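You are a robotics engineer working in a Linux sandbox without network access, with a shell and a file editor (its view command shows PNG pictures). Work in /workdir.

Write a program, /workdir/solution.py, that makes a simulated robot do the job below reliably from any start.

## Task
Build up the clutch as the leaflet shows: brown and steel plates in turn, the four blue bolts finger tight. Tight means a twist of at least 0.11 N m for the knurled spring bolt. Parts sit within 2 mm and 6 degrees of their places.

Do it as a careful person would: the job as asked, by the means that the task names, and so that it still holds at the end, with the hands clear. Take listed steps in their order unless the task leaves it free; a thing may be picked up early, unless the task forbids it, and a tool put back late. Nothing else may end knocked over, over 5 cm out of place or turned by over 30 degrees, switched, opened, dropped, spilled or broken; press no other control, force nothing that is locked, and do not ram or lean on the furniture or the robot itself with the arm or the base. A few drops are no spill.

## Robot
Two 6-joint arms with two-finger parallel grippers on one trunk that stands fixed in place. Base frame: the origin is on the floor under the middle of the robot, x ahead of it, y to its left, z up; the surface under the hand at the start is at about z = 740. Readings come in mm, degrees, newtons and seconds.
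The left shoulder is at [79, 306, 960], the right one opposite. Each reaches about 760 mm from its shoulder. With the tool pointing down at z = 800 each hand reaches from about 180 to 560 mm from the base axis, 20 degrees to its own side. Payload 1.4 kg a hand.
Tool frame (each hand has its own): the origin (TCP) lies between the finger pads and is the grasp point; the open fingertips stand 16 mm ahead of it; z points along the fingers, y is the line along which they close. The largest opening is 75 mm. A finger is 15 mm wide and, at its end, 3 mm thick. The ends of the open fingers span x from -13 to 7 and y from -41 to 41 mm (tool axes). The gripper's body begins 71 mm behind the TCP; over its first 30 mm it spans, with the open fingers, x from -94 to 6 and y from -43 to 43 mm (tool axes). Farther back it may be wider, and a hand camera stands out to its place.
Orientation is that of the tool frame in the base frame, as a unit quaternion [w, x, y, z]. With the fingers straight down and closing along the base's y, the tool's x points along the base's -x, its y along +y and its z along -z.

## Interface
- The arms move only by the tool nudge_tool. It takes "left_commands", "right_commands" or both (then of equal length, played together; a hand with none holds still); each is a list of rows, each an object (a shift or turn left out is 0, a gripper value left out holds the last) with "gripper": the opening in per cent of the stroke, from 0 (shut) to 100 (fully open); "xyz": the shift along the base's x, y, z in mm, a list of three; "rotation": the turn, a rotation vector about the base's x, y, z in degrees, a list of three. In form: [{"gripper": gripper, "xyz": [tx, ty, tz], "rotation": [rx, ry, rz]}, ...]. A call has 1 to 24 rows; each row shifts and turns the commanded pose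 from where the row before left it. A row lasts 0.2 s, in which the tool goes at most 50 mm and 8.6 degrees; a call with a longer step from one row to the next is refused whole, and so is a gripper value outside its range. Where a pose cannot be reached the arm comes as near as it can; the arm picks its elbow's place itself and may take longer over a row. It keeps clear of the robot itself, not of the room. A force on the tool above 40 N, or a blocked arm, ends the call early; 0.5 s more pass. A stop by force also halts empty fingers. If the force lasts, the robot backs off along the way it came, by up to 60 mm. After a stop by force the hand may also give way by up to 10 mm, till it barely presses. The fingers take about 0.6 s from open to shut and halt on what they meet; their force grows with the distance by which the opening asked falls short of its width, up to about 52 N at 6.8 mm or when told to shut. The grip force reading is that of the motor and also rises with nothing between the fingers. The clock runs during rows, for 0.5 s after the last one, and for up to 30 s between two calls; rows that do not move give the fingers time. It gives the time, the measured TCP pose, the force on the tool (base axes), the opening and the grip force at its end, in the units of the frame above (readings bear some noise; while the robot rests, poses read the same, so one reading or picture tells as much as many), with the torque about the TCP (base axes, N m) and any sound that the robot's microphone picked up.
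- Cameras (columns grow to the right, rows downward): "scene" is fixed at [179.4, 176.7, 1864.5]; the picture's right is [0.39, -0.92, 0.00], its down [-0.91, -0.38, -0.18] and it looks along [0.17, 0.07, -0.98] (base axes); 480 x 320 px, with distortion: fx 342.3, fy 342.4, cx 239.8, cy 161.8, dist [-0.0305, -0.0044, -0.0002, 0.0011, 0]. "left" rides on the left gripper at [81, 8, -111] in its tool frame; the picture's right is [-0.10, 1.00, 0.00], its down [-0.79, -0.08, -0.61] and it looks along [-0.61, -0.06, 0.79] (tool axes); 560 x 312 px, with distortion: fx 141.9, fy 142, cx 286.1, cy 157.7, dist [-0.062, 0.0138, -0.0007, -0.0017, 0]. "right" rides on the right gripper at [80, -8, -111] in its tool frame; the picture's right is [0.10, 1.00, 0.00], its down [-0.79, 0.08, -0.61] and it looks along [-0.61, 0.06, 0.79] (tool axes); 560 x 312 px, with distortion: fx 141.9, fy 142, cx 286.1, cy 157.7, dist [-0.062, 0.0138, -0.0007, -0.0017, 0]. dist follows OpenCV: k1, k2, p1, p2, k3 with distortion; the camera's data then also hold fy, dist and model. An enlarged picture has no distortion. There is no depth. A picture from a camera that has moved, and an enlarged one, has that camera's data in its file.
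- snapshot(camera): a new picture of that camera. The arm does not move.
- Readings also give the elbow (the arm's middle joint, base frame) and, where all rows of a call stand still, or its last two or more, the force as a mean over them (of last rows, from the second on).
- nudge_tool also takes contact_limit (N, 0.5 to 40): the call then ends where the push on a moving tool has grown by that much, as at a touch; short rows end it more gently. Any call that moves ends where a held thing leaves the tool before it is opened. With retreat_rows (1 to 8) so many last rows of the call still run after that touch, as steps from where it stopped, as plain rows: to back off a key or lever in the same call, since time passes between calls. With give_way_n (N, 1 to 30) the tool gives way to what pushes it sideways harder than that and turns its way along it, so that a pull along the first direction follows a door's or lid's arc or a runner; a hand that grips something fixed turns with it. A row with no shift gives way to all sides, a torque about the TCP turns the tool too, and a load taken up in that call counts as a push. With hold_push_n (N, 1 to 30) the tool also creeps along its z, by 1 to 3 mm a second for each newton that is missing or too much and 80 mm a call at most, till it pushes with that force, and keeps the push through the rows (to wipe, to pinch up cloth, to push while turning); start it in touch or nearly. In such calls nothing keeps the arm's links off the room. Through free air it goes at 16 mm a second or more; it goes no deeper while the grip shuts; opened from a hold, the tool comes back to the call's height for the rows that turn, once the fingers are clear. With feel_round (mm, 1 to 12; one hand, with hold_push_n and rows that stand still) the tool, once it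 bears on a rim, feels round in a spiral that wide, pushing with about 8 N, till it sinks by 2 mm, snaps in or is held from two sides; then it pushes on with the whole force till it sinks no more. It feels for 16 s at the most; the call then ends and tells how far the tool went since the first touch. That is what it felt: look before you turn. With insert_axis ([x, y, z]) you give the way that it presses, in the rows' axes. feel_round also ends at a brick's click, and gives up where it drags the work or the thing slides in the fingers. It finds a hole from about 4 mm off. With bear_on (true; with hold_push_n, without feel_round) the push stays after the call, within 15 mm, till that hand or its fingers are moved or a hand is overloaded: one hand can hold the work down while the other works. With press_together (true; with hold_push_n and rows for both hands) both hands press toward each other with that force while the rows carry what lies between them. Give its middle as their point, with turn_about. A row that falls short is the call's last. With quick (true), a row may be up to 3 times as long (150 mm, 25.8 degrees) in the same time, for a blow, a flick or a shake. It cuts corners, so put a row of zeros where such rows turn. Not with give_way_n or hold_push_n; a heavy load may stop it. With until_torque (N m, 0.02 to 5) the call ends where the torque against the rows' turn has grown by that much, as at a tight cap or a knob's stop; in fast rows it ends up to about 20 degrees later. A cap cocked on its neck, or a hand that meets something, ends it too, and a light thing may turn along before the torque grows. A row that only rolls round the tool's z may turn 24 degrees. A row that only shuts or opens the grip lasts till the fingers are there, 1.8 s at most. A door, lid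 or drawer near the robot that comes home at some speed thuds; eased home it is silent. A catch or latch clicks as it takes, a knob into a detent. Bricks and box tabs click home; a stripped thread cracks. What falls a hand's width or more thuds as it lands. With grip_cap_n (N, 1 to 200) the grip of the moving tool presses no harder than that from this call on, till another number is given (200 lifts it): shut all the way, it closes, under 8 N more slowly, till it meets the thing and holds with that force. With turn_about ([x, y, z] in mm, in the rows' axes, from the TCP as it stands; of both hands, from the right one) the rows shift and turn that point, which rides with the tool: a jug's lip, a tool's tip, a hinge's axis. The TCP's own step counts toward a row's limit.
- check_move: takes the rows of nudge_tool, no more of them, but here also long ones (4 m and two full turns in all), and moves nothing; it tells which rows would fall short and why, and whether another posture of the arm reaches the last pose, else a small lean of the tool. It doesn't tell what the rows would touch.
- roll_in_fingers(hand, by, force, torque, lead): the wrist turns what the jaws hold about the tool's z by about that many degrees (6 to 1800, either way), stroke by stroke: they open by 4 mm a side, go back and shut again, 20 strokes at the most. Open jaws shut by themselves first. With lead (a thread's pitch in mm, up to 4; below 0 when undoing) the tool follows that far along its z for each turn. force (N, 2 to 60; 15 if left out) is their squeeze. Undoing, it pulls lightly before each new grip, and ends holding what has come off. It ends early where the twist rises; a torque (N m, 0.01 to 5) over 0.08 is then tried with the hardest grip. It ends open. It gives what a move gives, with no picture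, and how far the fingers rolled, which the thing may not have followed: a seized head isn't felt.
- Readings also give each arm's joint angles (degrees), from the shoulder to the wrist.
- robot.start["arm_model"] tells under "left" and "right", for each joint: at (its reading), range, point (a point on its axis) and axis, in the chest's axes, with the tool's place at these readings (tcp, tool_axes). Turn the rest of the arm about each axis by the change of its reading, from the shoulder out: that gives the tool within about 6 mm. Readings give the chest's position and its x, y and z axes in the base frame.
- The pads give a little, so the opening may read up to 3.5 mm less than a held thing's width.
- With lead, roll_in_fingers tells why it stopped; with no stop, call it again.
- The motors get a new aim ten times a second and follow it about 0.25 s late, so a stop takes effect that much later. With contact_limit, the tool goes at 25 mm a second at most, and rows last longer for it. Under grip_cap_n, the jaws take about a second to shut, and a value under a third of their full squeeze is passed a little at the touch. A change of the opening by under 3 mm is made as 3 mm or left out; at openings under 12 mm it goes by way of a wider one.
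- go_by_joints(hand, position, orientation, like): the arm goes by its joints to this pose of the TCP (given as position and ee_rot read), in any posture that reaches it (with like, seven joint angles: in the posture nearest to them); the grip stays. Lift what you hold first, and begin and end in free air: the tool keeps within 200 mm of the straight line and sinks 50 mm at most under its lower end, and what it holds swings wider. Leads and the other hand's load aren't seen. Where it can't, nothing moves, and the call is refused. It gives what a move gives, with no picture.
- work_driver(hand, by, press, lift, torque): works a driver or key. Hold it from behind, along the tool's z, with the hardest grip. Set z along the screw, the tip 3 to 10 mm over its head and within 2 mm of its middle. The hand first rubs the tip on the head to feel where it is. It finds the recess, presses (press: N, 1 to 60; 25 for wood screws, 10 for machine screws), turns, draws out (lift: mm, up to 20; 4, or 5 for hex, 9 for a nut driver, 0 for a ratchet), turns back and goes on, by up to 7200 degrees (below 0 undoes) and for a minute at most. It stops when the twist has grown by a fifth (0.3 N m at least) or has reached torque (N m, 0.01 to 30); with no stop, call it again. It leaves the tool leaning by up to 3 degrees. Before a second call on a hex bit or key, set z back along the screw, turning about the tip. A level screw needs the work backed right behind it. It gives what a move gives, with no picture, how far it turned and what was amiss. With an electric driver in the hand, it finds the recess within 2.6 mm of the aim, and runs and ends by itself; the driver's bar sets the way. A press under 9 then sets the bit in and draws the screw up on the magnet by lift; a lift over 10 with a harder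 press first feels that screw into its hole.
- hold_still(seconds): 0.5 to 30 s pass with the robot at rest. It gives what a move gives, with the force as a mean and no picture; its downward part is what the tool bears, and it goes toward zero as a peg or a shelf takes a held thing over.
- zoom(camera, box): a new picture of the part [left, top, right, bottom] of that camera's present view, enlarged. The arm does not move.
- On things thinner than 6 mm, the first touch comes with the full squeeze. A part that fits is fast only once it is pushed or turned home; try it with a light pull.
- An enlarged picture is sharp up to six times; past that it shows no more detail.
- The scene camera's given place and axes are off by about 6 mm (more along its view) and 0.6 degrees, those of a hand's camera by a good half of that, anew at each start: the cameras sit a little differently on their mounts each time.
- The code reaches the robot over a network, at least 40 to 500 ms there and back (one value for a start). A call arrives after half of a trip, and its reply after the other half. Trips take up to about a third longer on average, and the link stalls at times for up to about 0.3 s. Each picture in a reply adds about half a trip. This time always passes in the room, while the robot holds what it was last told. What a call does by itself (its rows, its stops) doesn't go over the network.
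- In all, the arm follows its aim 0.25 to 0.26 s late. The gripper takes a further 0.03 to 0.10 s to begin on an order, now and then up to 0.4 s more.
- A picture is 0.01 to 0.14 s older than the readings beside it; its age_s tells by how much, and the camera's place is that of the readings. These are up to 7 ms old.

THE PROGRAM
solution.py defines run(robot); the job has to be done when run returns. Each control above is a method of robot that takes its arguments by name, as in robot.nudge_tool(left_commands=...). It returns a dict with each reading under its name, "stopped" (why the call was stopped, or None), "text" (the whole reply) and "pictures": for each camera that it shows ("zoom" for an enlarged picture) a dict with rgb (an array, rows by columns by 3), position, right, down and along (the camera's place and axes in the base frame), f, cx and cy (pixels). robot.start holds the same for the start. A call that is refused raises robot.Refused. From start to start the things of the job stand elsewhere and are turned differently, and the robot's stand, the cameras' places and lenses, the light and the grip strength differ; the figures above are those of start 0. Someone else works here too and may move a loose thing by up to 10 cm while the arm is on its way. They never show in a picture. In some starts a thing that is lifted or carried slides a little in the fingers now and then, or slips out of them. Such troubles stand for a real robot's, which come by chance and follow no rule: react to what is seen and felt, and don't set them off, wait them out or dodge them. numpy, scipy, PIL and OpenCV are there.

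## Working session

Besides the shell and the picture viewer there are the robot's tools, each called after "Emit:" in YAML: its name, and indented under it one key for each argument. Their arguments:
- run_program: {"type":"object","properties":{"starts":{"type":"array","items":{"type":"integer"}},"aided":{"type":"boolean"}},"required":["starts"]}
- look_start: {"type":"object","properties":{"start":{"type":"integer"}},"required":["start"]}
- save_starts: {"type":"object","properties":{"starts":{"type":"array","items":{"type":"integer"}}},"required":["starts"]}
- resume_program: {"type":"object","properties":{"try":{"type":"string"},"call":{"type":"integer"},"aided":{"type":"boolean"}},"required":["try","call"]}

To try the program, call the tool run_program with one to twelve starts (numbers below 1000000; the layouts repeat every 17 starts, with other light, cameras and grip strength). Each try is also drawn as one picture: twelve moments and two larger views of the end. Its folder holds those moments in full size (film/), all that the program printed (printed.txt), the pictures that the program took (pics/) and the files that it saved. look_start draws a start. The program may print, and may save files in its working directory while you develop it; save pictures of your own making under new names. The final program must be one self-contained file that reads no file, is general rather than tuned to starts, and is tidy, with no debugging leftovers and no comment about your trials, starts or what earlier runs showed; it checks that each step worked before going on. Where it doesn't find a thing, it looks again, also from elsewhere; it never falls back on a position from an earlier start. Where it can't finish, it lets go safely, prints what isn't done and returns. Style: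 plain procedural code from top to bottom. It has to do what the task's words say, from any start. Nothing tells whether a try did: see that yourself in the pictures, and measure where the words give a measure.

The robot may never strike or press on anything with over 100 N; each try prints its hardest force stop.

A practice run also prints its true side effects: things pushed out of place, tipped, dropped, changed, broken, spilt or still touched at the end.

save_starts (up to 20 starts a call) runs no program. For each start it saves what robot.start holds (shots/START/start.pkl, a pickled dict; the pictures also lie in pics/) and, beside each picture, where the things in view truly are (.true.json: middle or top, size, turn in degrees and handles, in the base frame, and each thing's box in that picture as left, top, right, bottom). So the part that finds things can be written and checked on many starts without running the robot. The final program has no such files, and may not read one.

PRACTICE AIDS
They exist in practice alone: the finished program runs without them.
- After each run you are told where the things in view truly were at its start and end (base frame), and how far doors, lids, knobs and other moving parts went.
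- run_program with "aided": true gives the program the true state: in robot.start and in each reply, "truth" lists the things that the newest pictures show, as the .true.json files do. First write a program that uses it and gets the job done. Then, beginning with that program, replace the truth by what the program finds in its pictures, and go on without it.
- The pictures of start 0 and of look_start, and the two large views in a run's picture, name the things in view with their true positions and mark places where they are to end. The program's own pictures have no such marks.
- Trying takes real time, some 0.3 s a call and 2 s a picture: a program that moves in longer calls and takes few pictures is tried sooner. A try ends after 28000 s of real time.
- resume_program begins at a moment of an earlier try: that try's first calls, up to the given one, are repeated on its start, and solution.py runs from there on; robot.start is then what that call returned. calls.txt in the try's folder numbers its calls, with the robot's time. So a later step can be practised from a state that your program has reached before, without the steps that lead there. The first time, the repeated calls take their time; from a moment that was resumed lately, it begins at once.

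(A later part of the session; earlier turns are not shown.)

```bash
cd /workdir; cat src/c_arm.py src/d_shapes.py src/e_motion.py
```

```text
# ---------------------------------------------------------------- the arm's kinematics

SIDE = {"left": 1.0, "right": -1.0}
BUILDER, HELPER = "left", "right"
TCP = np.array([44.1, 0.0, 166.5])
FOREARM = np.hypot(245.0, 60.0)


def shoulder(hand):
    return np.array([60.0, 300.0 * SIDE[hand], 960.4])


def forward(hand, q):
    s = SIDE[hand]
    R = rot(2, -s * q[0])
    p = shoulder(hand) + R @ [20.0, 0, 0]
    for angle, link in zip(q[1:4], ([0, 0, 264.0], [-60.0, 0, 245.0], [0, 0, 74.2])):
        R = R @ rot(1, angle)
        p = p + R @ link
    R = R @ rot(0, -s * (q[4] - 90)) @ rot(2, -s * q[5])
    return frame(p + R @ TCP, R)


def inverse(hand, T):
    """Joint angles for a tool pose, or None beyond the arm's length."""
    s = SIDE[hand]
    wrist = T[:3, 3] - T[:3, :3] @ TCP - shoulder(hand)
    heading = np.degrees(np.arctan2(wrist[1], wrist[0]))
    R = rot(2, -heading) @ T[:3, :3]
    pitch = np.degrees(np.arctan2(R[0, 2], R[2, 2])) % 360
    swing = np.degrees(np.arcsin(np.clip(-R[1, 2], -1, 1)))
    roll = np.degrees(np.arctan2(R[1, 0], R[1, 1]))
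    x, _, z = rot(2, -heading) @ wrist - rot(1, pitch) @ [0, 0, 74.2] - [20.0, 0, 0]
    cosine = (x * x + z * z - 264.0 ** 2 - FOREARM ** 2) / (2 * 264.0 * FOREARM)
    if abs(cosine) > 1:
        return None
    bend = np.arccos(cosine)
    upper = np.degrees(np.arctan2(x, z) - np.arctan2(FOREARM * np.sin(bend), 264.0 + FOREARM * np.cos(bend)))
    elbow = np.degrees(bend + np.arctan2(60.0, 245.0))
    return np.array([-s * heading, upper, elbow, pitch - upper - elbow, 90 - s * swing, -s * roll])


# ---------------------------------------------------------------- the parts' shapes (mm)
# A part's frame has z along its axis and its origin at its lowest point; a bolt's is under its head.

TABLE = 740.0
POSTS = [polar(27.0, a)[:2] for a in (45, 135, 225, 315)]
POST_TOP, HUB_TOP, RIM_TOP, NUT_TOP = 66.0, 50.1, 54.0, 36.0

RIM_HALF = np.vstack([line([65.6, 1, RIM_TOP], [64.11, 14.1, RIM_TOP], LIGHT), line([63.85, 15.09, RIM_TOP], [61.9, 14.65, RIM_TOP], LIGHT, 0.65),
                      line([61.87, 13.6, RIM_TOP], [63.24, 1, RIM_TOP], LIGHT)])
BASKET_RIM = repeated(np.vstack([RIM_HALF, RIM_HALF * [1, -1, 1, -1, 1, -1, 1, 1, 1]]), 8, 22.5)
BASKET_HUB = np.vstack([arc(40.0, HUB_TOP, -LIGHT), repeated(arc(43.65, HUB_TOP, LIGHT, start=11, end=19), 12)])
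BASKET_SOLIDS = [((0, 0), 63, 65.5, 10, RIM_TOP), ((0, 0), 40, 43.5, 20, HUB_TOP), ((0, 0), 0, 11.5, 20, NUT_TOP)]
BASKET_SOLIDS += [(centre, 0, 5, 20, POST_TOP - 0.6) for centre in POSTS]
BROWN_PLATE = np.vstack([
    repeated(np.vstack([arc(59.3, 3, BROWN, start=2, end=13, step=4), arc(47.56, 3, -BROWN, start=2, end=13, step=4),
                        line([48, 0.86, 3], [57, 0.86, 3], BROWN, 4.5), line([57, -0.86, 3], [48, -0.86, 3], BROWN, 4.5)]), 24),
    repeated(np.vstack([line([65, -5, 3], [65, 5, 3], PALE), line([60, -6, 3], [64.3, -6, 3], PALE, 0.8),
                        line([64.3, 6, 3], [60, 6, 3], PALE, 0.8)]), 8)])
STEEL_PLATE = np.vstack([
    arc(59, 2, LIGHT, step=2),
    repeated(np.vstack([arc(45.87, 2, -LIGHT, start=6, end=24), line([43.27, 2.4, 2], [43.27, -2.4, 2], LIGHT),
                        line([43.4, -3.13, 2], [45.2, -3.13, 2], LIGHT, 0.6), line([45.2, 3.13, 2], [43.4, 3.13, 2], LIGHT, 0.6)]), 12)])


def moved(edges, T):
    return np.c_[apply(T, edges[:, :3]), edges[:, 3:6] @ T[:3, :3].T, edges[:, 6:]]


def placed(shape, T, eye):
    """Edge samples of a shape that stands at T."""
    return moved(shape(apply(inv(T), eye)), T)


def post_top(eye, centre):
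    return np.vstack([far_arc(3.02, 65.52, -LIGHT, eye, centre, step=0.8), near_arc(3.17, POST_TOP, -LIGHT, eye, centre, 40, 0.8),
                      far_arc(4.8, POST_TOP, LIGHT, eye, centre, 40, 0.8), near_arc(5.03, 65.6, LIGHT, eye, centre, 90)])


def basket_shape(eye, solids=BASKET_SOLIDS, covered=False):
    """What shows of the basket with these solids in it, and of the pressure plate that covers it."""
    edges = [BASKET_RIM, BASKET_HUB] + [post_top(eye, centre) for centre in POSTS]
    edges = np.vstack(edges + ([placed(red_shape, flat(0, 0, 35), eye)] if covered else []))
    return edges[~behind_solids(edges[:, :3], eye, solids)]


def brown_shape(eye):
    return BROWN_PLATE


def rough_brown_shape(eye):
    return np.vstack([arc(59.6, 3, BROWN, step=3), arc(47.3, 3, -BROWN, step=3)])


def steel_shape(eye):
    return STEEL_PLATE


def red_shape(eye):
    edges = np.vstack([far_arc(58, 20, RED, eye, half=95, step=2), near_arc(58, 20, LIGHT, eye, half=70, step=2),
                       repeated(arc(9.38, 20, -LIGHT, (27, 0)), 4, 45)])
    edges = edges[~behind_tube(edges[:, :3], eye, 13, 20, 35)]
    return np.vstack([edges, arc(6.66, 33.8, -LIGHT, step=1), near_arc(11.9, 33.8, LIGHT, eye),
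                      far_arc(11.9, 33.8, ANY, eye), flanks(11.9, 21, 33, ANY, eye)])


def rod_shape(eye):
    return np.vstack([arc(3.12, 36, LIGHT, step=0.5), flanks(4.0, 1.5, 34, ANY, eye, step=0.7), near_arc(4.0, 0.9, ANY, eye, step=0.4)])


def standing_rod_shape(eye):
    return np.vstack([arc(3.12, 36, LIGHT, step=0.5), flanks(4.0, 16, 34, NOT_GREEN, eye, step=0.7), near_arc(7.71, 13.6, LIGHT, eye),
                      flanks(7.84, 1, 11, -LIGHT, eye), near_arc(7.84, 0.25, -LIGHT, eye, half=80)])


def pusher_shape(eye, against=ANY):
    flange = np.vstack([far_arc(12.77, 8.91, against, eye), near_arc(12.77, 6.34, against, eye, half=85), near_arc(12.57, 8.91, LIGHT, eye, half=60)])
    foot = np.vstack([near_arc(8.39, 0.17, against, eye, half=85, step=0.7), flanks(8.39, 0.8, 5, against, eye, step=0.7)])
    return np.vstack([flange[~behind_tube(flange[:, :3], eye, 6.8, 9, 21.5)], foot[~behind_tube(foot[:, :3], eye, 13.6, 6.4, 9.2)],
                      near_arc(4.31, 20.97, LIGHT, eye, half=110, step=0.7), near_arc(5.72, 19.4, LIGHT, eye, step=0.7),
                      flanks(5.72, 10, 18.5, -LIGHT, eye, step=0.7), near_arc(5.72, 8.94, -LIGHT, eye, half=80, step=0.7)])


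def standing_pusher_shape(eye):
    return pusher_shape(eye, NOT_GREEN)


def ring_shape(eye, top, on_tray):
    """A small flat ring.  From low down only its face stands out, without the chamfers."""
    if eye[2] < 0.55 * np.hypot(*eye[:2]):
        face = [arc(12.62, top, WARM, step=1), near_arc(6.7, top, -WARM, eye, half=90)]
        return np.vstack(face + [flanks(13, 0.3, top - 0.3, NOT_GREEN, eye, step=0.12)] * on_tray)
    if on_tray:
        return np.vstack([far_arc(12.97, top - 0.2, NOT_GREEN, eye), near_arc(12.97, 0.3, NOT_GREEN, eye, half=85),
                          near_arc(6.35, top - 0.2, -NOT_GREEN, eye, half=85)])
    return np.vstack([far_arc(12.77, top + 0.1, WARM, eye), near_arc(12.77, top - 0.2, WARM, eye, half=85), near_arc(6.45, top, -WARM, eye, half=85)])


def bearing_shape(eye):
    return ring_shape(eye, 2.0, False)


def washer_shape(eye):
    return ring_shape(eye, 1.5, False)


def lying_washer_shape(eye):
    return ring_shape(eye, 1.5, True)


def spring_shape(eye):
    """Both edges of the lit side of the wire, where no nearer coil covers them."""
    turns = np.arange(0.5, 252) / 36
    angle = 2 * np.pi * turns
    wire = np.c_[7.21 * np.cos(angle), 7.21 * np.sin(angle), np.interp(turns, [0, 1, 6, 7], [1.73, 4.27, 27.32, 29.6])]
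    tangent = np.c_[-np.sin(angle), np.cos(angle), np.full(len(angle), 0.09)]
    distance = np.linalg.norm(wire - eye, axis=1)
    sight = (wire - eye) / distance[:, None]
    across = np.cross(sight, tangent)
    size = np.linalg.norm(across, axis=1)
    nearer_coil = (np.abs(angle[:, None] - angle) > 1.2) & (distance < distance[:, None])
    edges = []
    for side in (1, -1):
        outward = side * across / size[:, None]
        beside = wire + outward - eye
        beside /= np.linalg.norm(beside, axis=1)[:, None]
        gap = np.sqrt(np.maximum(0, 1 - (beside @ sight.T) ** 2)) * distance
        clear = ~((gap < 1.4) & nearer_coil).any(1) & (size > 0.5)
        edge = wire + (0.63 + 0.46 * outward[:, 2:] - 0.25 * outward[:, 2:] ** 2) * outward
        edges.append(np.c_[edge, side * tangent, np.tile(LIGHT, (len(wire), 1))][clear])
    return np.vstack(edges)


def bolt_shape(eye):
    return np.vstack([near_arc(8.89, 10.8, LIGHT, eye, half=80), far_arc(9.19, 10.8, BLUE, eye, half=60),
                      near_arc(9.83, -0.1, BLUE, eye, half=80), flanks(9.83, 1.5, 9.5, BLUE, eye, step=0.7)])


def tray_outline(half_length, half_width, low, high, colour, eye):
    """A tray with rounded corners: its foot on the sides that face the eye, its rim on the others."""
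    sides = []
    for k, (a, b) in enumerate([(half_length, half_width), (half_width, half_length)] * 2):
        side = np.vstack([line([a, 12.8 - b, 0], [a, b - 12.8, 0], colour, 2.0), arc(12.8, 0, colour, (a - 12.8, b - 12.8), 0, 90, 2.0)])
        sides.append(moved(side, flat(0, 0, 0, 90 * k)))
    edges = np.vstack(sides)
    edges[:, 2] = np.where(((eye - edges[:, :3])[:, :2] * np.c_[edges[:, 4], -edges[:, 3]]).sum(1) > 0, low, high)
    return edges


def green_tray_shape(eye):
    return tray_outline(69.8, 109.6, 2.07, 11.13, GREEN, eye)


def near_tray_shape(eye):
    """Faint colour weights keep the shading inside the tray from counting as its outline."""
    return tray_outline(69.8, 109.6, 2.07, 11.13, 0.35 * GREEN, eye)


FINGER_END = 16.0
FINGER_DEPTHS = [-71.0, -28.0, -12.0, 0.0, 16.0]
FINGER_THICKNESS = [26.0, 13.8, 7.3, 5.4, 2.4]
FINGER_BACK = [-70.0, -38.0, -26.0, -16.0, -5.5]
FINGER_FRONT = 6.5


def finger_shape(opening):
    """Outline of the open fingers as their own camera sees it, in the tool frame."""
    y = opening / 2
    one = np.vstack([line((6.3, y + 0.8, 16), (6.3, y + 1.6, 16), LIGHT, 0.12), line((6.92, y + 2.56, 14.5), (6.46, y + 5.4, 0), LIGHT, 0.9),
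                     line((6.85, y + 7.34, -12), (7.06, y + 13.84, -28), LIGHT, 1.0), line((-27.3, y, -14), (-18.5, y, 0), LIGHT, 1.4)])
    return np.vstack([one, one * [1, -1, 1, -1, 1, -1, 1, 1, 1]])


def in_fingers(points, opening, margin=0.0):
    """Which points of the tool frame lie inside a finger."""
    x, beyond, z = points[..., 0], np.abs(points[..., 1]) - opening / 2, points[..., 2]
    return ((z < FINGER_END + margin) & (beyond > -margin) & (beyond < np.interp(z, FINGER_DEPTHS, FINGER_THICKNESS) + margin)
            & (x < FINGER_FRONT + margin) & (x > np.interp(z, FINGER_DEPTHS, FINGER_BACK) - margin))


# ---------------------------------------------------------------- the parts and how they are held
# rest: its height over the table as it is laid out; sure: how much of its outline has to show; width: between the
# fingers; gap: more opening on the way in; offset: of the grip from the axis; tip and touch: heights of the fingertips
# and of the pads' contact; headings: (first, step) of the hand against the part; period: of its turn in the basket;
# loose: how far it may shift as it is gripped; mouth: its height in the basket where it first meets its guide; need: how
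# far below that it is surely guided; extra: how much farther it is lowered.

def kind_of(shape, solids, rest, **more):
    solids = [((0, 0), *solid) for solid in solids]
    return {"shape": shape, "rough": shape, "solids": solids, "rest": rest, "radius": max(solid[2] for solid in solids), "sure": 0.7,
            "low": min(solid[3] for solid in solids), "top": max(solid[4] for solid in solids), "period": 0, "yaws": (0,), **more}


def part_of(shape, solids, rest, width, tip, touch, mouth, need, **more):
    return {"bare": shape, "width": width, "tip": tip, "touch": touch, "mouth": mouth, "need": need, "gap": 14.0, "offset": 0.0,
            "headings": (0, 5), "loose": 1.0, "pitch": 3.0, "extra": 0.0, "tolerance": 0.9, **kind_of(shape, solids, rest, **more)}


KINDS = {
    "basket": kind_of(basket_shape, [(0, 80, 0, 13), (0, 66, 13, 66)], 0.0, period=90, yaws=range(0, 90, 6)),
    "green tray": kind_of(green_tray_shape, [(0, 126, 0, 12)], 0.0, period=180, yaws=range(-18, 19, 6), sure=0.6),
    "brown plate": part_of(brown_shape, [(47.5, 60, 0, 3)], 11.0, 17.5, -1.5, 1.5, 54.0, -1.0, radius=65, offset=56.25,
                           headings=(0, 45), period=45, yaws=range(0, 45, 5), tolerance=1.3, rough=rough_brown_shape),
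    "steel plate": part_of(steel_shape, [(45, 59, 0, 2)], 11.0, 13.1, -1.8, 1.0, 52.0, -3.0, offset=52.4,
                           headings=(15, 30), period=30, yaws=range(0, 30, 5), tolerance=1.3),
    "push rod": part_of(standing_rod_shape, [(0, 4, 0, 36)], 4.0, 8.0, 20.0, 28.0, NUT_TOP, 4.0, loose=0.3, extra=3.0, bare=rod_shape),
    "pusher": part_of(standing_pusher_shape, [(0, 8.4, 0, 6.3), (0, 12.8, 6.3, 8.9), (0, 5.7, 8.9, 21)], 4.0, 11.5, 11.5, 16.0, 42.0, 2.5,
                      gap=24.0, loose=0.6, extra=2.0, bare=pusher_shape, sure=0.75),
    "needle bearing": part_of(bearing_shape, [(6.4, 12.8, 0, 2.2)], 11.0, 25.6, -2.8, 1.0, 57.5, 3.0,
                              gap=11.0, extra=3.0, sure=0.86, brass=True, loose=0.7),
    "washer": part_of(lying_washer_shape, [(6.4, 12.8, 0, 1.5)], 11.0, 25.6, -2.8, 0.7, 57.5, 3.0,
                      gap=11.0, extra=2.0, sure=0.88, brass=False, bare=washer_shape, rough=washer_shape, loose=0.7),
    "pressure plate": part_of(red_shape, [(0, 58, 12, 20), (0, 38, 0, 12), (0, 12, 20, 33.8)], 4.0, 23.8, 23.0, 28.5, POST_TOP, 25.0,
                              gap=16.0, period=90, yaws=range(0, 90, 10), extra=3.0),
    "spring": part_of(spring_shape, [(0, 8.3, 0, 30.5)], 2.0, 16.5, 18.0, 25.0, POST_TOP, 13.0, yaws=range(0, 360, 60), loose=0.6, sure=0.66),
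    "bolt": part_of(bolt_shape, [(0, 3, -13, 0), (0, 9.9, 0, 10.8)], 18.4, 19.7, 1.5, 6.0, 79.0, 3.2, loose=0.5, pitch=1.0),
}
SMALL_PARTS = ["push rod", "pusher", "needle bearing", "washer", "spring", "bolt"]

# The leaflet's steps: the part, its spot in the basket and its height there.  Springs and bolts go in crosswise.
MIDDLE = np.zeros(2)
CROSSWISE = [POSTS[k] for k in (0, 2, 1, 3)]
BOLT_LOOSE, BOLT_TIGHT = 72.6, 66.0
STEPS = [(("brown plate", "steel plate")[k % 2], MIDDLE, 29.8 + 4.6 * (k // 2) + 2.7 * (k % 2)) for k in range(7)]
STEPS += [("push rod", MIDDLE, 6.0), ("pusher", MIDDLE, 37.0), ("needle bearing", MIDDLE, 45.7), ("washer", MIDDLE, 47.9)]
STEPS += [("pressure plate", MIDDLE, 35.0)] + [("spring", post, 37.0) for post in CROSSWISE] + [("bolt", post, BOLT_TIGHT) for post in CROSSWISE]


# ---------------------------------------------------------------- moving the arms
# Poses are in the frame of the readings.  That frame is off by millimetres and degrees, so each goal
# comes from a fresh picture and each move is made relative to where the hand reads now.

SIDE_STEP = np.array([0.9, 0.0, -0.8, 0.8, 1.5, 2.0])
REVERSAL = np.array([0.0, -0.8, 0.0, 1.0, 0.0, 0.0])
JOINT_LOW = np.array([-140.0, -80.0, 36.0, -82.0, 10.0, -110.0])
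JOINT_HIGH = np.array([165.0, 110.0, 168.0, 82.0, 170.0, 110.0])
STROKE = 75.0
STILL = {"xyz": [0, 0, 0]}
CARRY_HEIGHT = TABLE + 100.0


def camera_pose(picture):
    axes = np.array([picture["right"], picture["down"], picture["along"]], float).T
    return frame(picture["position"], Rotation.from_matrix(axes).as_matrix())


def take_reading(bot, reply):
    bot["reply"] = reply
    for hand in SIDE:
        w, x, y, z = reply[hand + "_ee_rot"]
        bot["pose"][hand] = frame(reply[hand + "_position"], Rotation.from_quat([x, y, z, w]).as_matrix())
        bot["opening"][hand] = reply[hand + "_opening"]


def connect(robot):
    """What the program knows.  Places are noted as the scene camera sees them; each hand sees them a little shifted."""
    pictures = robot.start["pictures"]
    bot = {"robot": robot, "lens": pictures, "pose": {"scene": camera_pose(pictures["scene"])}, "opening": {}, "held": dict.fromkeys(SIDE),
           "places": {name: [] for name in KINDS}, "shift": dict.fromkeys(pictures, np.eye(4)), "solids": list(BASKET_SOLIDS),
           "last shift": {}, "mistaken": [], "steps": list(STEPS), "fallen": None, "rails": None}
    take_reading(bot, robot.start)
    bot["given mount"] = {camera: inv(pose) @ camera_pose(pictures[camera]) for camera, pose in bot["pose"].items()}
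    bot["mount"] = dict(bot["given mount"])
    return bot


def tool_rotation(yaw, lean):
    """Fingers down and leaning toward `yaw`, closing level across it."""
    return rot(2, yaw) @ rot(1, -lean) @ np.diag([-1.0, 1.0, -1.0])


def heading_of(T):
    return np.degrees(np.arctan2(-T[0, 1], T[1, 1]))


def raised(T, height, up=(0, 0, 1)):
    return frame(height * np.asarray(up, float)) @ T


def joint_margin(hand, T):
    q = inverse(hand, T)
    return -90.0 if q is None else float(np.minimum(q - JOINT_LOW, JOINT_HIGH - q).min())


def difference(start, end):
    """Shift and rotation vector, in base axes, from one pose to another."""
    return end[:3, 3] - start[:3, 3], Rotation.from_matrix(end[:3, :3] @ start[:3, :3].T).as_rotvec(degrees=True)


def between(start, end, step=36.0):
    """Evenly spaced poses after the start, up to the end."""
    shift, turn = difference(start, end)
    count = int(max(1, np.ceil(np.linalg.norm(shift) / step), np.ceil(np.linalg.norm(turn) / 8.0)))
    return [frame(start[:3, 3] + shift * k / count, exp6(np.r_[0, 0, 0, turn * k / count])[:3, :3] @ start[:3, :3])
            for k in range(1, count + 1)]


def row_from(start, end):
    shift, turn = difference(start, end)
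    return {"xyz": [round(float(v), 3) for v in shift], "rotation": [round(float(v), 4) for v in turn]}


def play(bot, hand, rows, **options):
    """Plays rows; tells why they were stopped, if they were."""
    for first in range(0, len(rows), 24):
        take_reading(bot, bot["robot"].nudge_tool(**{hand + "_commands": rows[first:first + 24]}, **options))
        if bot["reply"]["stopped"]:
            return bot["reply"]["stopped"]
    return None


def send(bot, hand, rows, **options):
    """Plays rows.  A stop, or a part that is gone from the fingers, ends the attempt."""
    stopped, held = play(bot, hand, rows, **options), bot["held"][hand]
    if held and (bot["opening"][hand] < held["part"]["width"] - 6 or "left the tool" in str(stopped)):
        bot["held"][hand] = None
        bot["fallen"] = (held["name"], apply(inv(bot["shift"][hand]) @ bot["pose"][hand], held["pose"][:3, 3]))
        raise RuntimeError(f"the {held['name']} slipped out of the fingers")
    if stopped:
        raise RuntimeError(f"the {hand} arm stopped: {stopped}")


def grip_row(opening):
    return {"gripper": float(np.clip(100 * opening / STROKE, 0, 100))}


def rows_through(start, legs):
    poses = [start]
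    for pose, step in legs:
        poses += between(poses[-1], pose, step)
    return [row_from(*pair) for pair in zip(poses, poses[1:])]


def move(bot, hand, legs, opening=None, rest=1, origin=None):
    """Goes through legs of (pose, mm per row).  A hand that presses on something is short of its aim: `origin` then
    tells where it was last sent."""
    rows = rows_through(bot["pose"][hand] if origin is None else origin, legs) + [STILL] * rest
    if opening is not None:
        rows[0] = {**rows[0], **grip_row(opening)}
    send(bot, hand, rows)
    if np.linalg.norm((bot["pose"][hand] - legs[-1][0])[:3, 3]) > 30:
        raise RuntimeError(f"the {hand} arm fell short of its goal")


def joints_turned(hand, T, turns):
    q = inverse(hand, T)
    return T if q is None else forward(hand, q + turns)


def way_down(hand, goal, height, up=(0, 0, 1)):
    """Legs that always bring each joint to the goal from the same side, so that its friction and play repeat."""
    top = raised(goal, height, up)
    return [(joints_turned(hand, top, SIDE_STEP), 36), (top, 5), (raised(goal, 4, up), 6), (goal, 2)]


def lift(bot, hand, height, up=(0, 0, 1), origin=None):
    """Straight up, with a lead for the joints that have to reverse against their friction."""
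    here = bot["pose"][hand]
    lead = joints_turned(hand, here, REVERSAL)
    move(bot, hand, [(lead, 36), (raised(lead, 16, up), 4), (raised(here, height, up), 12)], origin=origin, rest=2)


def cruise(hand, start, end):
    """Legs along the straight line, kept away from the arm's own base."""
    nearest = min(290.0, *[np.linalg.norm(T[:2, 3] - shoulder(hand)[:2]) for T in (start, end)])
    legs = []
    for T in between(start, end, 40):
        out = np.r_[T[:2, 3] - shoulder(hand)[:2], 0]
        legs.append((frame(out * max(0.0, nearest / np.linalg.norm(out) - 1)) @ T, 48))
    return legs


def travel(bot, hand, goal, opening=None):
    """Up to carrying height, across, and down to the goal."""
    here, held = bot["pose"][hand], bot["held"][hand]
    height = CARRY_HEIGHT + FINGER_END + (held["part"]["tip"] - held["part"]["low"] if held else 0)
    start, end = [raised(T, max(0.0, height - T[2, 3])) for T in (here, raised(goal, 12))]
    legs = [(start, 36)] + cruise(hand, start, end) if np.linalg.norm((goal - here)[:2, 3]) > 25 else []
    move(bot, hand, legs + way_down(hand, goal, 12), opening, rest=2)


def park(bot, hand):
    """Takes the hand out to its own side, clear of the work and of the other arm."""
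    goal = frame(shoulder(hand) + polar(290, 80 * SIDE[hand], -30), tool_rotation(80 * SIDE[hand], 0))
    if np.linalg.norm((goal - bot["pose"][hand])[:3, 3]) > 40:
        travel(bot, hand, goal)
```

```bash
cd /workdir; cat src/f_look.py src/g_find.py
```

```text
# ---------------------------------------------------------------- taking pictures

def outline(T, radius, low, high):
    """Points round an upright cylinder at T."""
    return apply(T, [polar(radius, a, z) for a in range(0, 360, 30) for z in (low, high)])


def covering(bot, camera, with_held=True, with_basket=True, others=()):
    """A test that tells which points are behind the camera's own fingers, what they hold, the basket or other things."""
    tool, held = bot["pose"][camera], bot["held"].get(camera)
    eye = (tool @ bot["mount"][camera])[:3, 3]
    opening = max(bot["opening"].get(camera, 0), held["part"]["width"] if held else 0)
    things = [(T, KINDS[name]["solids"]) for name, T in others]
    if held and with_held:
        things.append((tool @ held["pose"], held["part"]["solids"]))
    if with_basket:
        things += [(bot["shift"][camera] @ place, bot["solids"]) for place in bot["places"]["basket"]]

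    def hidden(points):
        covered = np.zeros(len(points), bool)
        if camera in SIDE:
            start = apply(inv(tool), eye)
            rays = apply(inv(tool), points) - start
            length = np.linalg.norm(rays, axis=1)[:, None, None]
            along = 65 + np.linspace(0, 1, 30)[None, :, None] * (np.minimum(length - 2, 175) - 65)
            covered = in_fingers(start + along * rays[:, None] / length, opening, 0.7 if with_held else 0.0).any(1)
        for T, solids in things:
            covered |= behind_solids(apply(inv(T), points), apply(inv(T), eye), solids)
        return covered
    return hidden


def pixels_of(bot, camera, points):
    """Where the points lie in the camera's plain picture, and that picture's size."""
    lens = bot["lens"][camera]
    size = np.array(lens["rgb"].shape[1::-1], float)
    seen = apply(inv(bot["pose"][camera] @ bot["mount"][camera]), points)
    seen = np.c_[np.clip(seen[:, :2] / np.maximum(seen[:, 2:], 20), -0.65 * size / lens["f"], 0.65 * size / lens["f"]), np.ones(len(seen))]
    matrix = np.array([[lens["f"], 0, lens["cx"]], [0, lens["fy"], lens["cy"]], [0, 0, 1]], float)
    return cv2.projectPoints(seen, np.zeros(3), np.zeros(3), matrix, np.array(lens["dist"], float))[0].reshape(-1, 2), size


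def enlarged(bot, camera, low, high):
    picture = bot["robot"].zoom(camera=camera, box=[int(round(v)) for v in np.r_[low, high]])["pictures"]["zoom"]
    bot["pose"][camera] = camera_pose(picture) @ inv(bot["given mount"][camera])
    return {"image": picture["rgb"], "f": float(picture["f"]), "centre": np.array([picture["cx"], picture["cy"]], float),
            "camera": bot["pose"][camera] @ bot["mount"][camera], "hidden": covering(bot, camera), "slopes": {}}


def look(bot, camera, points):
    """An enlarged picture that takes in these points."""
    pixels, size = pixels_of(bot, camera, points)
    low, high = pixels.min(0) - 4, pixels.max(0) + 4
    half = size / 2 * np.clip(((high - low) / size).max(), 1 / 6, 0.8)
    middle = np.clip((low + high) / 2, half, size - half)
    view = enlarged(bot, camera, middle - half, middle + half)
    return {**view, "image": softened(view["image"])}


def panorama(bot, camera, points):
    """The sharpest picture of these points, put together from enlarged ones; None if they are out of sight."""
    pixels, size = pixels_of(bot, camera, points)
    fields = np.unique(np.floor(6 * pixels / size), axis=0)
    tiles = [enlarged(bot, camera, field * size / 6, (field + 1) * size / 6) for field in fields if 0 <= field.min() <= field.max() < 6]
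    if not tiles:
        return None
    f = np.median([tile["f"] for tile in tiles])
    corners = np.array([(corner - tile["centre"]) * f / tile["f"] for tile in tiles for corner in (0, size)])
    centre, (width, height) = -corners.min(0), np.ptp(corners, axis=0).astype(int)
    image = np.full((height, width, 3), 90, np.uint8)
    for tile in tiles:
        scale = f / tile["f"]
        cv2.warpAffine(np.ascontiguousarray(tile["image"], np.uint8), np.c_[scale * np.eye(2), centre - scale * tile["centre"]],
                       (width, height), image, cv2.INTER_LINEAR, cv2.BORDER_TRANSPARENT)
    return {**tiles[0], "image": image, "f": f, "centre": centre}


def calibrate_mount(bot, hand):
    """Finds where the camera truly sits on the hand, from the open fingers in its picture."""
    tool, given = bot["pose"][hand], bot["given mount"][hand]
    edges = finger_shape(bot["opening"][hand])
    view = look(bot, hand, apply(tool, edges[:, :3]))
    fits = [fit_edges(view, edges, T, (5, 5, 5, 0.15, 0.15, 0.15), (10, 8, 6, 4, 3, 2, 2), tool)
            for farther in (-0.03, 0.0, 0.03) for _, T in shifted_poses(view, edges, tool @ frame(-farther * given[:3, 3]), 50, 1)]
    T, share = max(fits, key=lambda fit: fit[1], default=(tool, 0.0))
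    say('mount', hand, share, log6(inv(given) @ inv(T) @ view["camera"]))
    if share > 0.45:
        bot["mount"][hand] = inv(T) @ view["camera"]


# ---------------------------------------------------------------- finding things on the table

def spots_round(middle, radius):
    """A grid of points that covers a disc of the table, as far as the arms can work there."""
    steps = np.arange(-radius, radius + 1, 16.0)
    spots = np.array([[x, y, 0] for x in steps for y in steps if np.hypot(x, y) <= radius]) + [middle[0], middle[1], TABLE]
    return spots[(spots[:, 0] > 150) & (spots[:, 0] < 820)]


def cells_of(spots, eye, fineness):
    """Splits the spots till each group looks small from the eye; gives each group's middle and half width."""
    low, high = spots.min(0), spots.max(0)
    middle, half = (low + high) / 2, (high - low).max() / 2 + 8
    if half < max(9.0, fineness * np.linalg.norm(eye - middle)):
        return [(middle, half)]
    side = spots[:, np.argmax(high - low)] < middle[np.argmax(high - low)]
    return cells_of(spots[side], eye, fineness) + cells_of(spots[~side], eye, fineness)


def proposals(view, kind, shift, spots):
    """Poses near the spots where the picture looks like the kind; the likeliest first."""
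    eye, big = view["camera"][:3, 3], kind["radius"] > 30
    detail = 1.0 if big else 0.5
    spots = spots[in_picture(view, project(view, apply(shift, spots)))] + [0, 0, kind["rest"]]
    found = []
    for middle, half in cells_of(spots, apply(inv(shift), eye), 0.065 if big else 0.12) if len(spots) else []:
        patch = close_up(view, apply(shift, middle + [0, 0, kind["top"] / 2]), 1.4 * half + kind["radius"] + kind["top"] / 2 + 12, detail)
        for higher in (-14, 0, 14) if big and np.linalg.norm(eye - middle) < 350 else (0,):
            T = shift @ frame(middle + [0, 0, higher])
            for likeness, pose in shifted_poses(patch, kind["rough"](apply(inv(T), eye)), T, 1.4 * half / detail, 4, 1.5):
                point, origin = apply(inv(T), [pose[:3, 3], eye])
                point = origin + (point - origin) * origin[2] / (origin[2] - point[2])
                if np.abs(point).max() < half + 6 and likeness > 0.08:
                    found.append((likeness, T @ frame(point)))
    poses = []
    for _, T in sorted(found, key=lambda pair: -pair[0]):
        if all(np.linalg.norm((T - other)[:3, 3]) > min(kind["radius"], 22) + 4 for other in poses):
            poses.append(T)
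    return poses


def right_metal(view, kind, T):
    """The bearing and the washer are alike but for the bearing's brass, which glare may hide on its face."""
    if "brass" not in kind:
        return True
    wall = near_arc(13, kind["top"] / 2, ANY, apply(inv(T), view["camera"][:3, 3]))
    points = apply(T, np.vstack([arc(radius, kind["top"], ANY, step=3) for radius in (7, 9.5, 12)] + [wall])[:, :3])
    red, _, blue = sample(view["image"], project(view, points)[None])[0].T
    return kind["brass"] == (np.percentile((red - blue) / (red + blue + 20) * ~view["hidden"](points), 85) > 0.13)


def examine(view, kind, guess):
    """The pose of a kind that may stand near the guess, and the share of its outline that shows there."""
    distance = np.linalg.norm((guess - view["camera"])[:3, 3])
    patch = close_up(view, apply(guess, [0, 0, kind["top"] / 2]), kind["radius"] + kind["top"] / 2 + 14, max(0.3, distance / view["f"]))
    T, share = search(patch, kind["shape"], guess, (8, 8, 5, 1.5, 1.5, 10), 4, kind["yaws"], 0.88)
    shown = edges_in_view(view, T, visible(view, kind["shape"], T))[0]
    whole = len(shown) > 0.4 * len(kind["shape"](apply(inv(T), view["camera"][:3, 3])))
    return T, share if whole and right_metal(patch, kind, T) else 0.0


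def wanted(bot, name):
    """How many of a kind should still stand on the table."""
    return 1 if "width" not in KINDS[name] else sum(step[0] == name for step in bot["steps"])


def find(bot, camera, view, names, spots, sought=None):
    """The things of these kinds that the picture shows near the spots, as (name, pose) in the frame of the readings.
    Of the sought kind a doubtful one is given if there is no sure one, unless a closer look has ruled it out."""
    shift, fits = bot["shift"][camera], []
    for name in names:
        for guess in proposals(view, KINDS[name], shift, spots)[:wanted(bot, name) + 4] if wanted(bot, name) else []:
            built_in = any(np.linalg.norm((shift @ place - guess)[:2, 3]) < 60 for place in bot["places"]["basket"])
            if name == "basket" or not built_in:
                pose, share = examine(view, KINDS[name], guess)
                fits.append((share - KINDS[name]["sure"], name, pose))
    things = []
    for margin, name, pose in sorted(fits, key=lambda fit: -fit[0]):
        count = sum(other == name for other, _ in things)
        alone = all(np.linalg.norm((pose - T)[:2, 3]) > 14 or "green tray" in (name, other) for other, T in things)
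        ruled_out = any(np.linalg.norm((shift @ T - pose)[:2, 3]) < 14 for other, T in bot["mistaken"] if other == name)
        if alone and count < wanted(bot, name) and (margin > 0 or (name == sought and margin > -0.2 and not count and not ruled_out)):
            things.append((name, pose))
    say('  find', camera, {n[:8]: (sum(t[0] == n for t in things), sorted([round(m + KINDS[n]['sure'], 2) for m, o, _ in fits if o == n])[::-1][:wanted(bot, n) + 1]) for n in names if wanted(bot, n)})
    return things


def note(bot, name, place):
    """Keeps a thing's place, in place of an older one near it; the one nearest to the builder comes first."""
    others = [T for T in bot["places"][name] if np.linalg.norm((T - place)[:2, 3]) > max(14, KINDS[name]["radius"])]
    places = (others + [place])[-wanted(bot, name):]
    bot["places"][name] = sorted(places, key=lambda T: np.linalg.norm(T[:3, 3] - shoulder(BUILDER)))


def forget(bot, name, place):
    bot["places"][name] = sorted(bot["places"][name], key=lambda T: np.linalg.norm((T - place)[:2, 3]))[1:]


def survey(bot, camera, names, spots, sought):
    """Notes where the camera finds things of these kinds."""
    view = panorama(bot, camera, apply(bot["shift"][camera], np.vstack([spots, spots + [0, 0, 60]])))
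    for name, pose in find(bot, camera, view, names, spots, sought) if view else []:
        place = inv(bot["shift"][camera]) @ pose
        note(bot, name, flat(*place[:2, 3], TABLE + KINDS[name]["rest"], yaw_of(place)))


def see_landmark(bot, hand, name, radius, more=np.zeros((0, 3))):
    """Looks at the basket or the green tray, to learn how this hand now sees the room.  Gives the picture, or None."""
    if not bot["places"][name]:
        return None
    place = bot["places"][name][0]
    guess = bot["shift"][hand] @ place
    if name == "basket":
        shape, points = lambda eye: basket_shape(eye, bot["solids"]), outline(guess, 62 + radius, 48, 72)
    else:
        shape, points = near_tray_shape, apply(guess, [[x * (70 + radius), y * (110 + radius), 6] for x in (-1, 0, 1) for y in (-1, 0, 1)])
    view = look(bot, hand, np.vstack([points, more]))
    view["hidden"] = covering(bot, hand, with_basket=name != "basket")
    spread, yaws = (8, 8, 8, 3, 3, 3), (0,) if radius < 20 else (0, -5, 5) if radius < 45 else (0, -6, 6, -12, 12, -18, 18)
    if name == "basket" and not wanted(bot, "pressure plate"):
        pose, rough = search(view, lambda eye: basket_shape(eye, bot["solids"], True), guess, spread, radius, yaws, 0.75)
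        pose, share = refit(view, shape, pose, spread, first=(4, 3)) if rough > 0.5 else (pose, rough)
    else:
        pose, share = search(view, shape, guess, spread, radius, yaws, 0.75 if name == "basket" else 0.95)
    shown = in_picture(view, project(view, apply(pose, shape(apply(inv(pose), view["camera"][:3, 3]))[:, :3]))).mean()
    draw(view, shape, pose, share, name)
    say('   ' + name, share, (log6(inv(guess) @ pose).round(2).tolist(), round(shown, 2)) if radius > 12 or share < 0.6 else '')
    if share < 0.55 or shown < 0.6:
        return None
    bot["shift"][hand] = bot["last shift"][hand, name] = pose @ inv(place)
    return {**view, "hidden": covering(bot, hand)}


def see_basket(bot, radius, more=np.zeros((0, 3))):
    view = see_landmark(bot, BUILDER, "basket", radius, more) or see_landmark(bot, BUILDER, "basket", 45, more)
    if view is None:
        raise RuntimeError("the basket is lost from sight")
    return view


def watch_from(bot, hand, point, lower=0.0):
    """Brings the hand's camera to where it looks down on a point of the table."""
    park(bot, HELPER if hand == BUILDER else BUILDER)
    heading = np.clip(bearing_of(point, shoulder(hand)), -45, 45)
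    distance = np.linalg.norm(point[:2] - shoulder(hand)[:2])
    lean = np.clip((distance - 330) / 8, 0, 25)
    reach = np.clip(distance - 40 - 1.5 * lean, 300, 510)
    travel(bot, hand, frame(shoulder(hand) + polar(reach, heading, -30 - lower), tool_rotation(heading, lean)), 0)


def survey_table(bot, name):
    """Looks for the large things, with the scene camera and then with the hands, till one of this kind is found."""
    spots = spots_round((480, 0), 800)
    for hand in SIDE:
        park(bot, hand)
    for camera, point in [("scene", None), (BUILDER, (450, 200)), (BUILDER, (400, 520)), (HELPER, (450, -100)), (BUILDER, (550, 50))]:
        names = [other for other in KINDS if other not in SMALL_PARTS and len(bot["places"][other]) < wanted(bot, other)]
        if camera in SIDE:
            watch_from(bot, camera, np.array(point, float))
            see_landmark(bot, camera, "basket", 45)
        survey(bot, camera, names, spots if point is None else spots_round(point, 330), name if name != "basket" else None)
        if bot["places"][name]:
            return


def survey_tray(bot, name):
    """Looks for the small parts on and round the green tray, from one side after another, till one of this kind is found."""
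    middle = locate(bot, "green tray")[:2, 3]
    for hand, aside in [(BUILDER, (0, 0)), (BUILDER, (60, 130)), (BUILDER, (90, -130)), (HELPER, (90, -100)), (BUILDER, (200, 0))]:
        watch_from(bot, hand, middle + aside)
        if not see_landmark(bot, hand, "green tray", 45):
            see_landmark(bot, hand, "basket", 45)
        survey(bot, hand, SMALL_PARTS, spots_round(middle + np.array([40, 0]), 290 if any(aside) else 230), name)
        if bot["places"][name]:
            return


def locate(bot, name):
    """The place of the nearest thing of this kind."""
    if not bot["places"][name]:
        (survey_tray if name in SMALL_PARTS else survey_table)(bot, name)
    if not bot["places"][name]:
        raise RuntimeError(f"no {name} is to be seen")
    return bot["places"][name][0]
```

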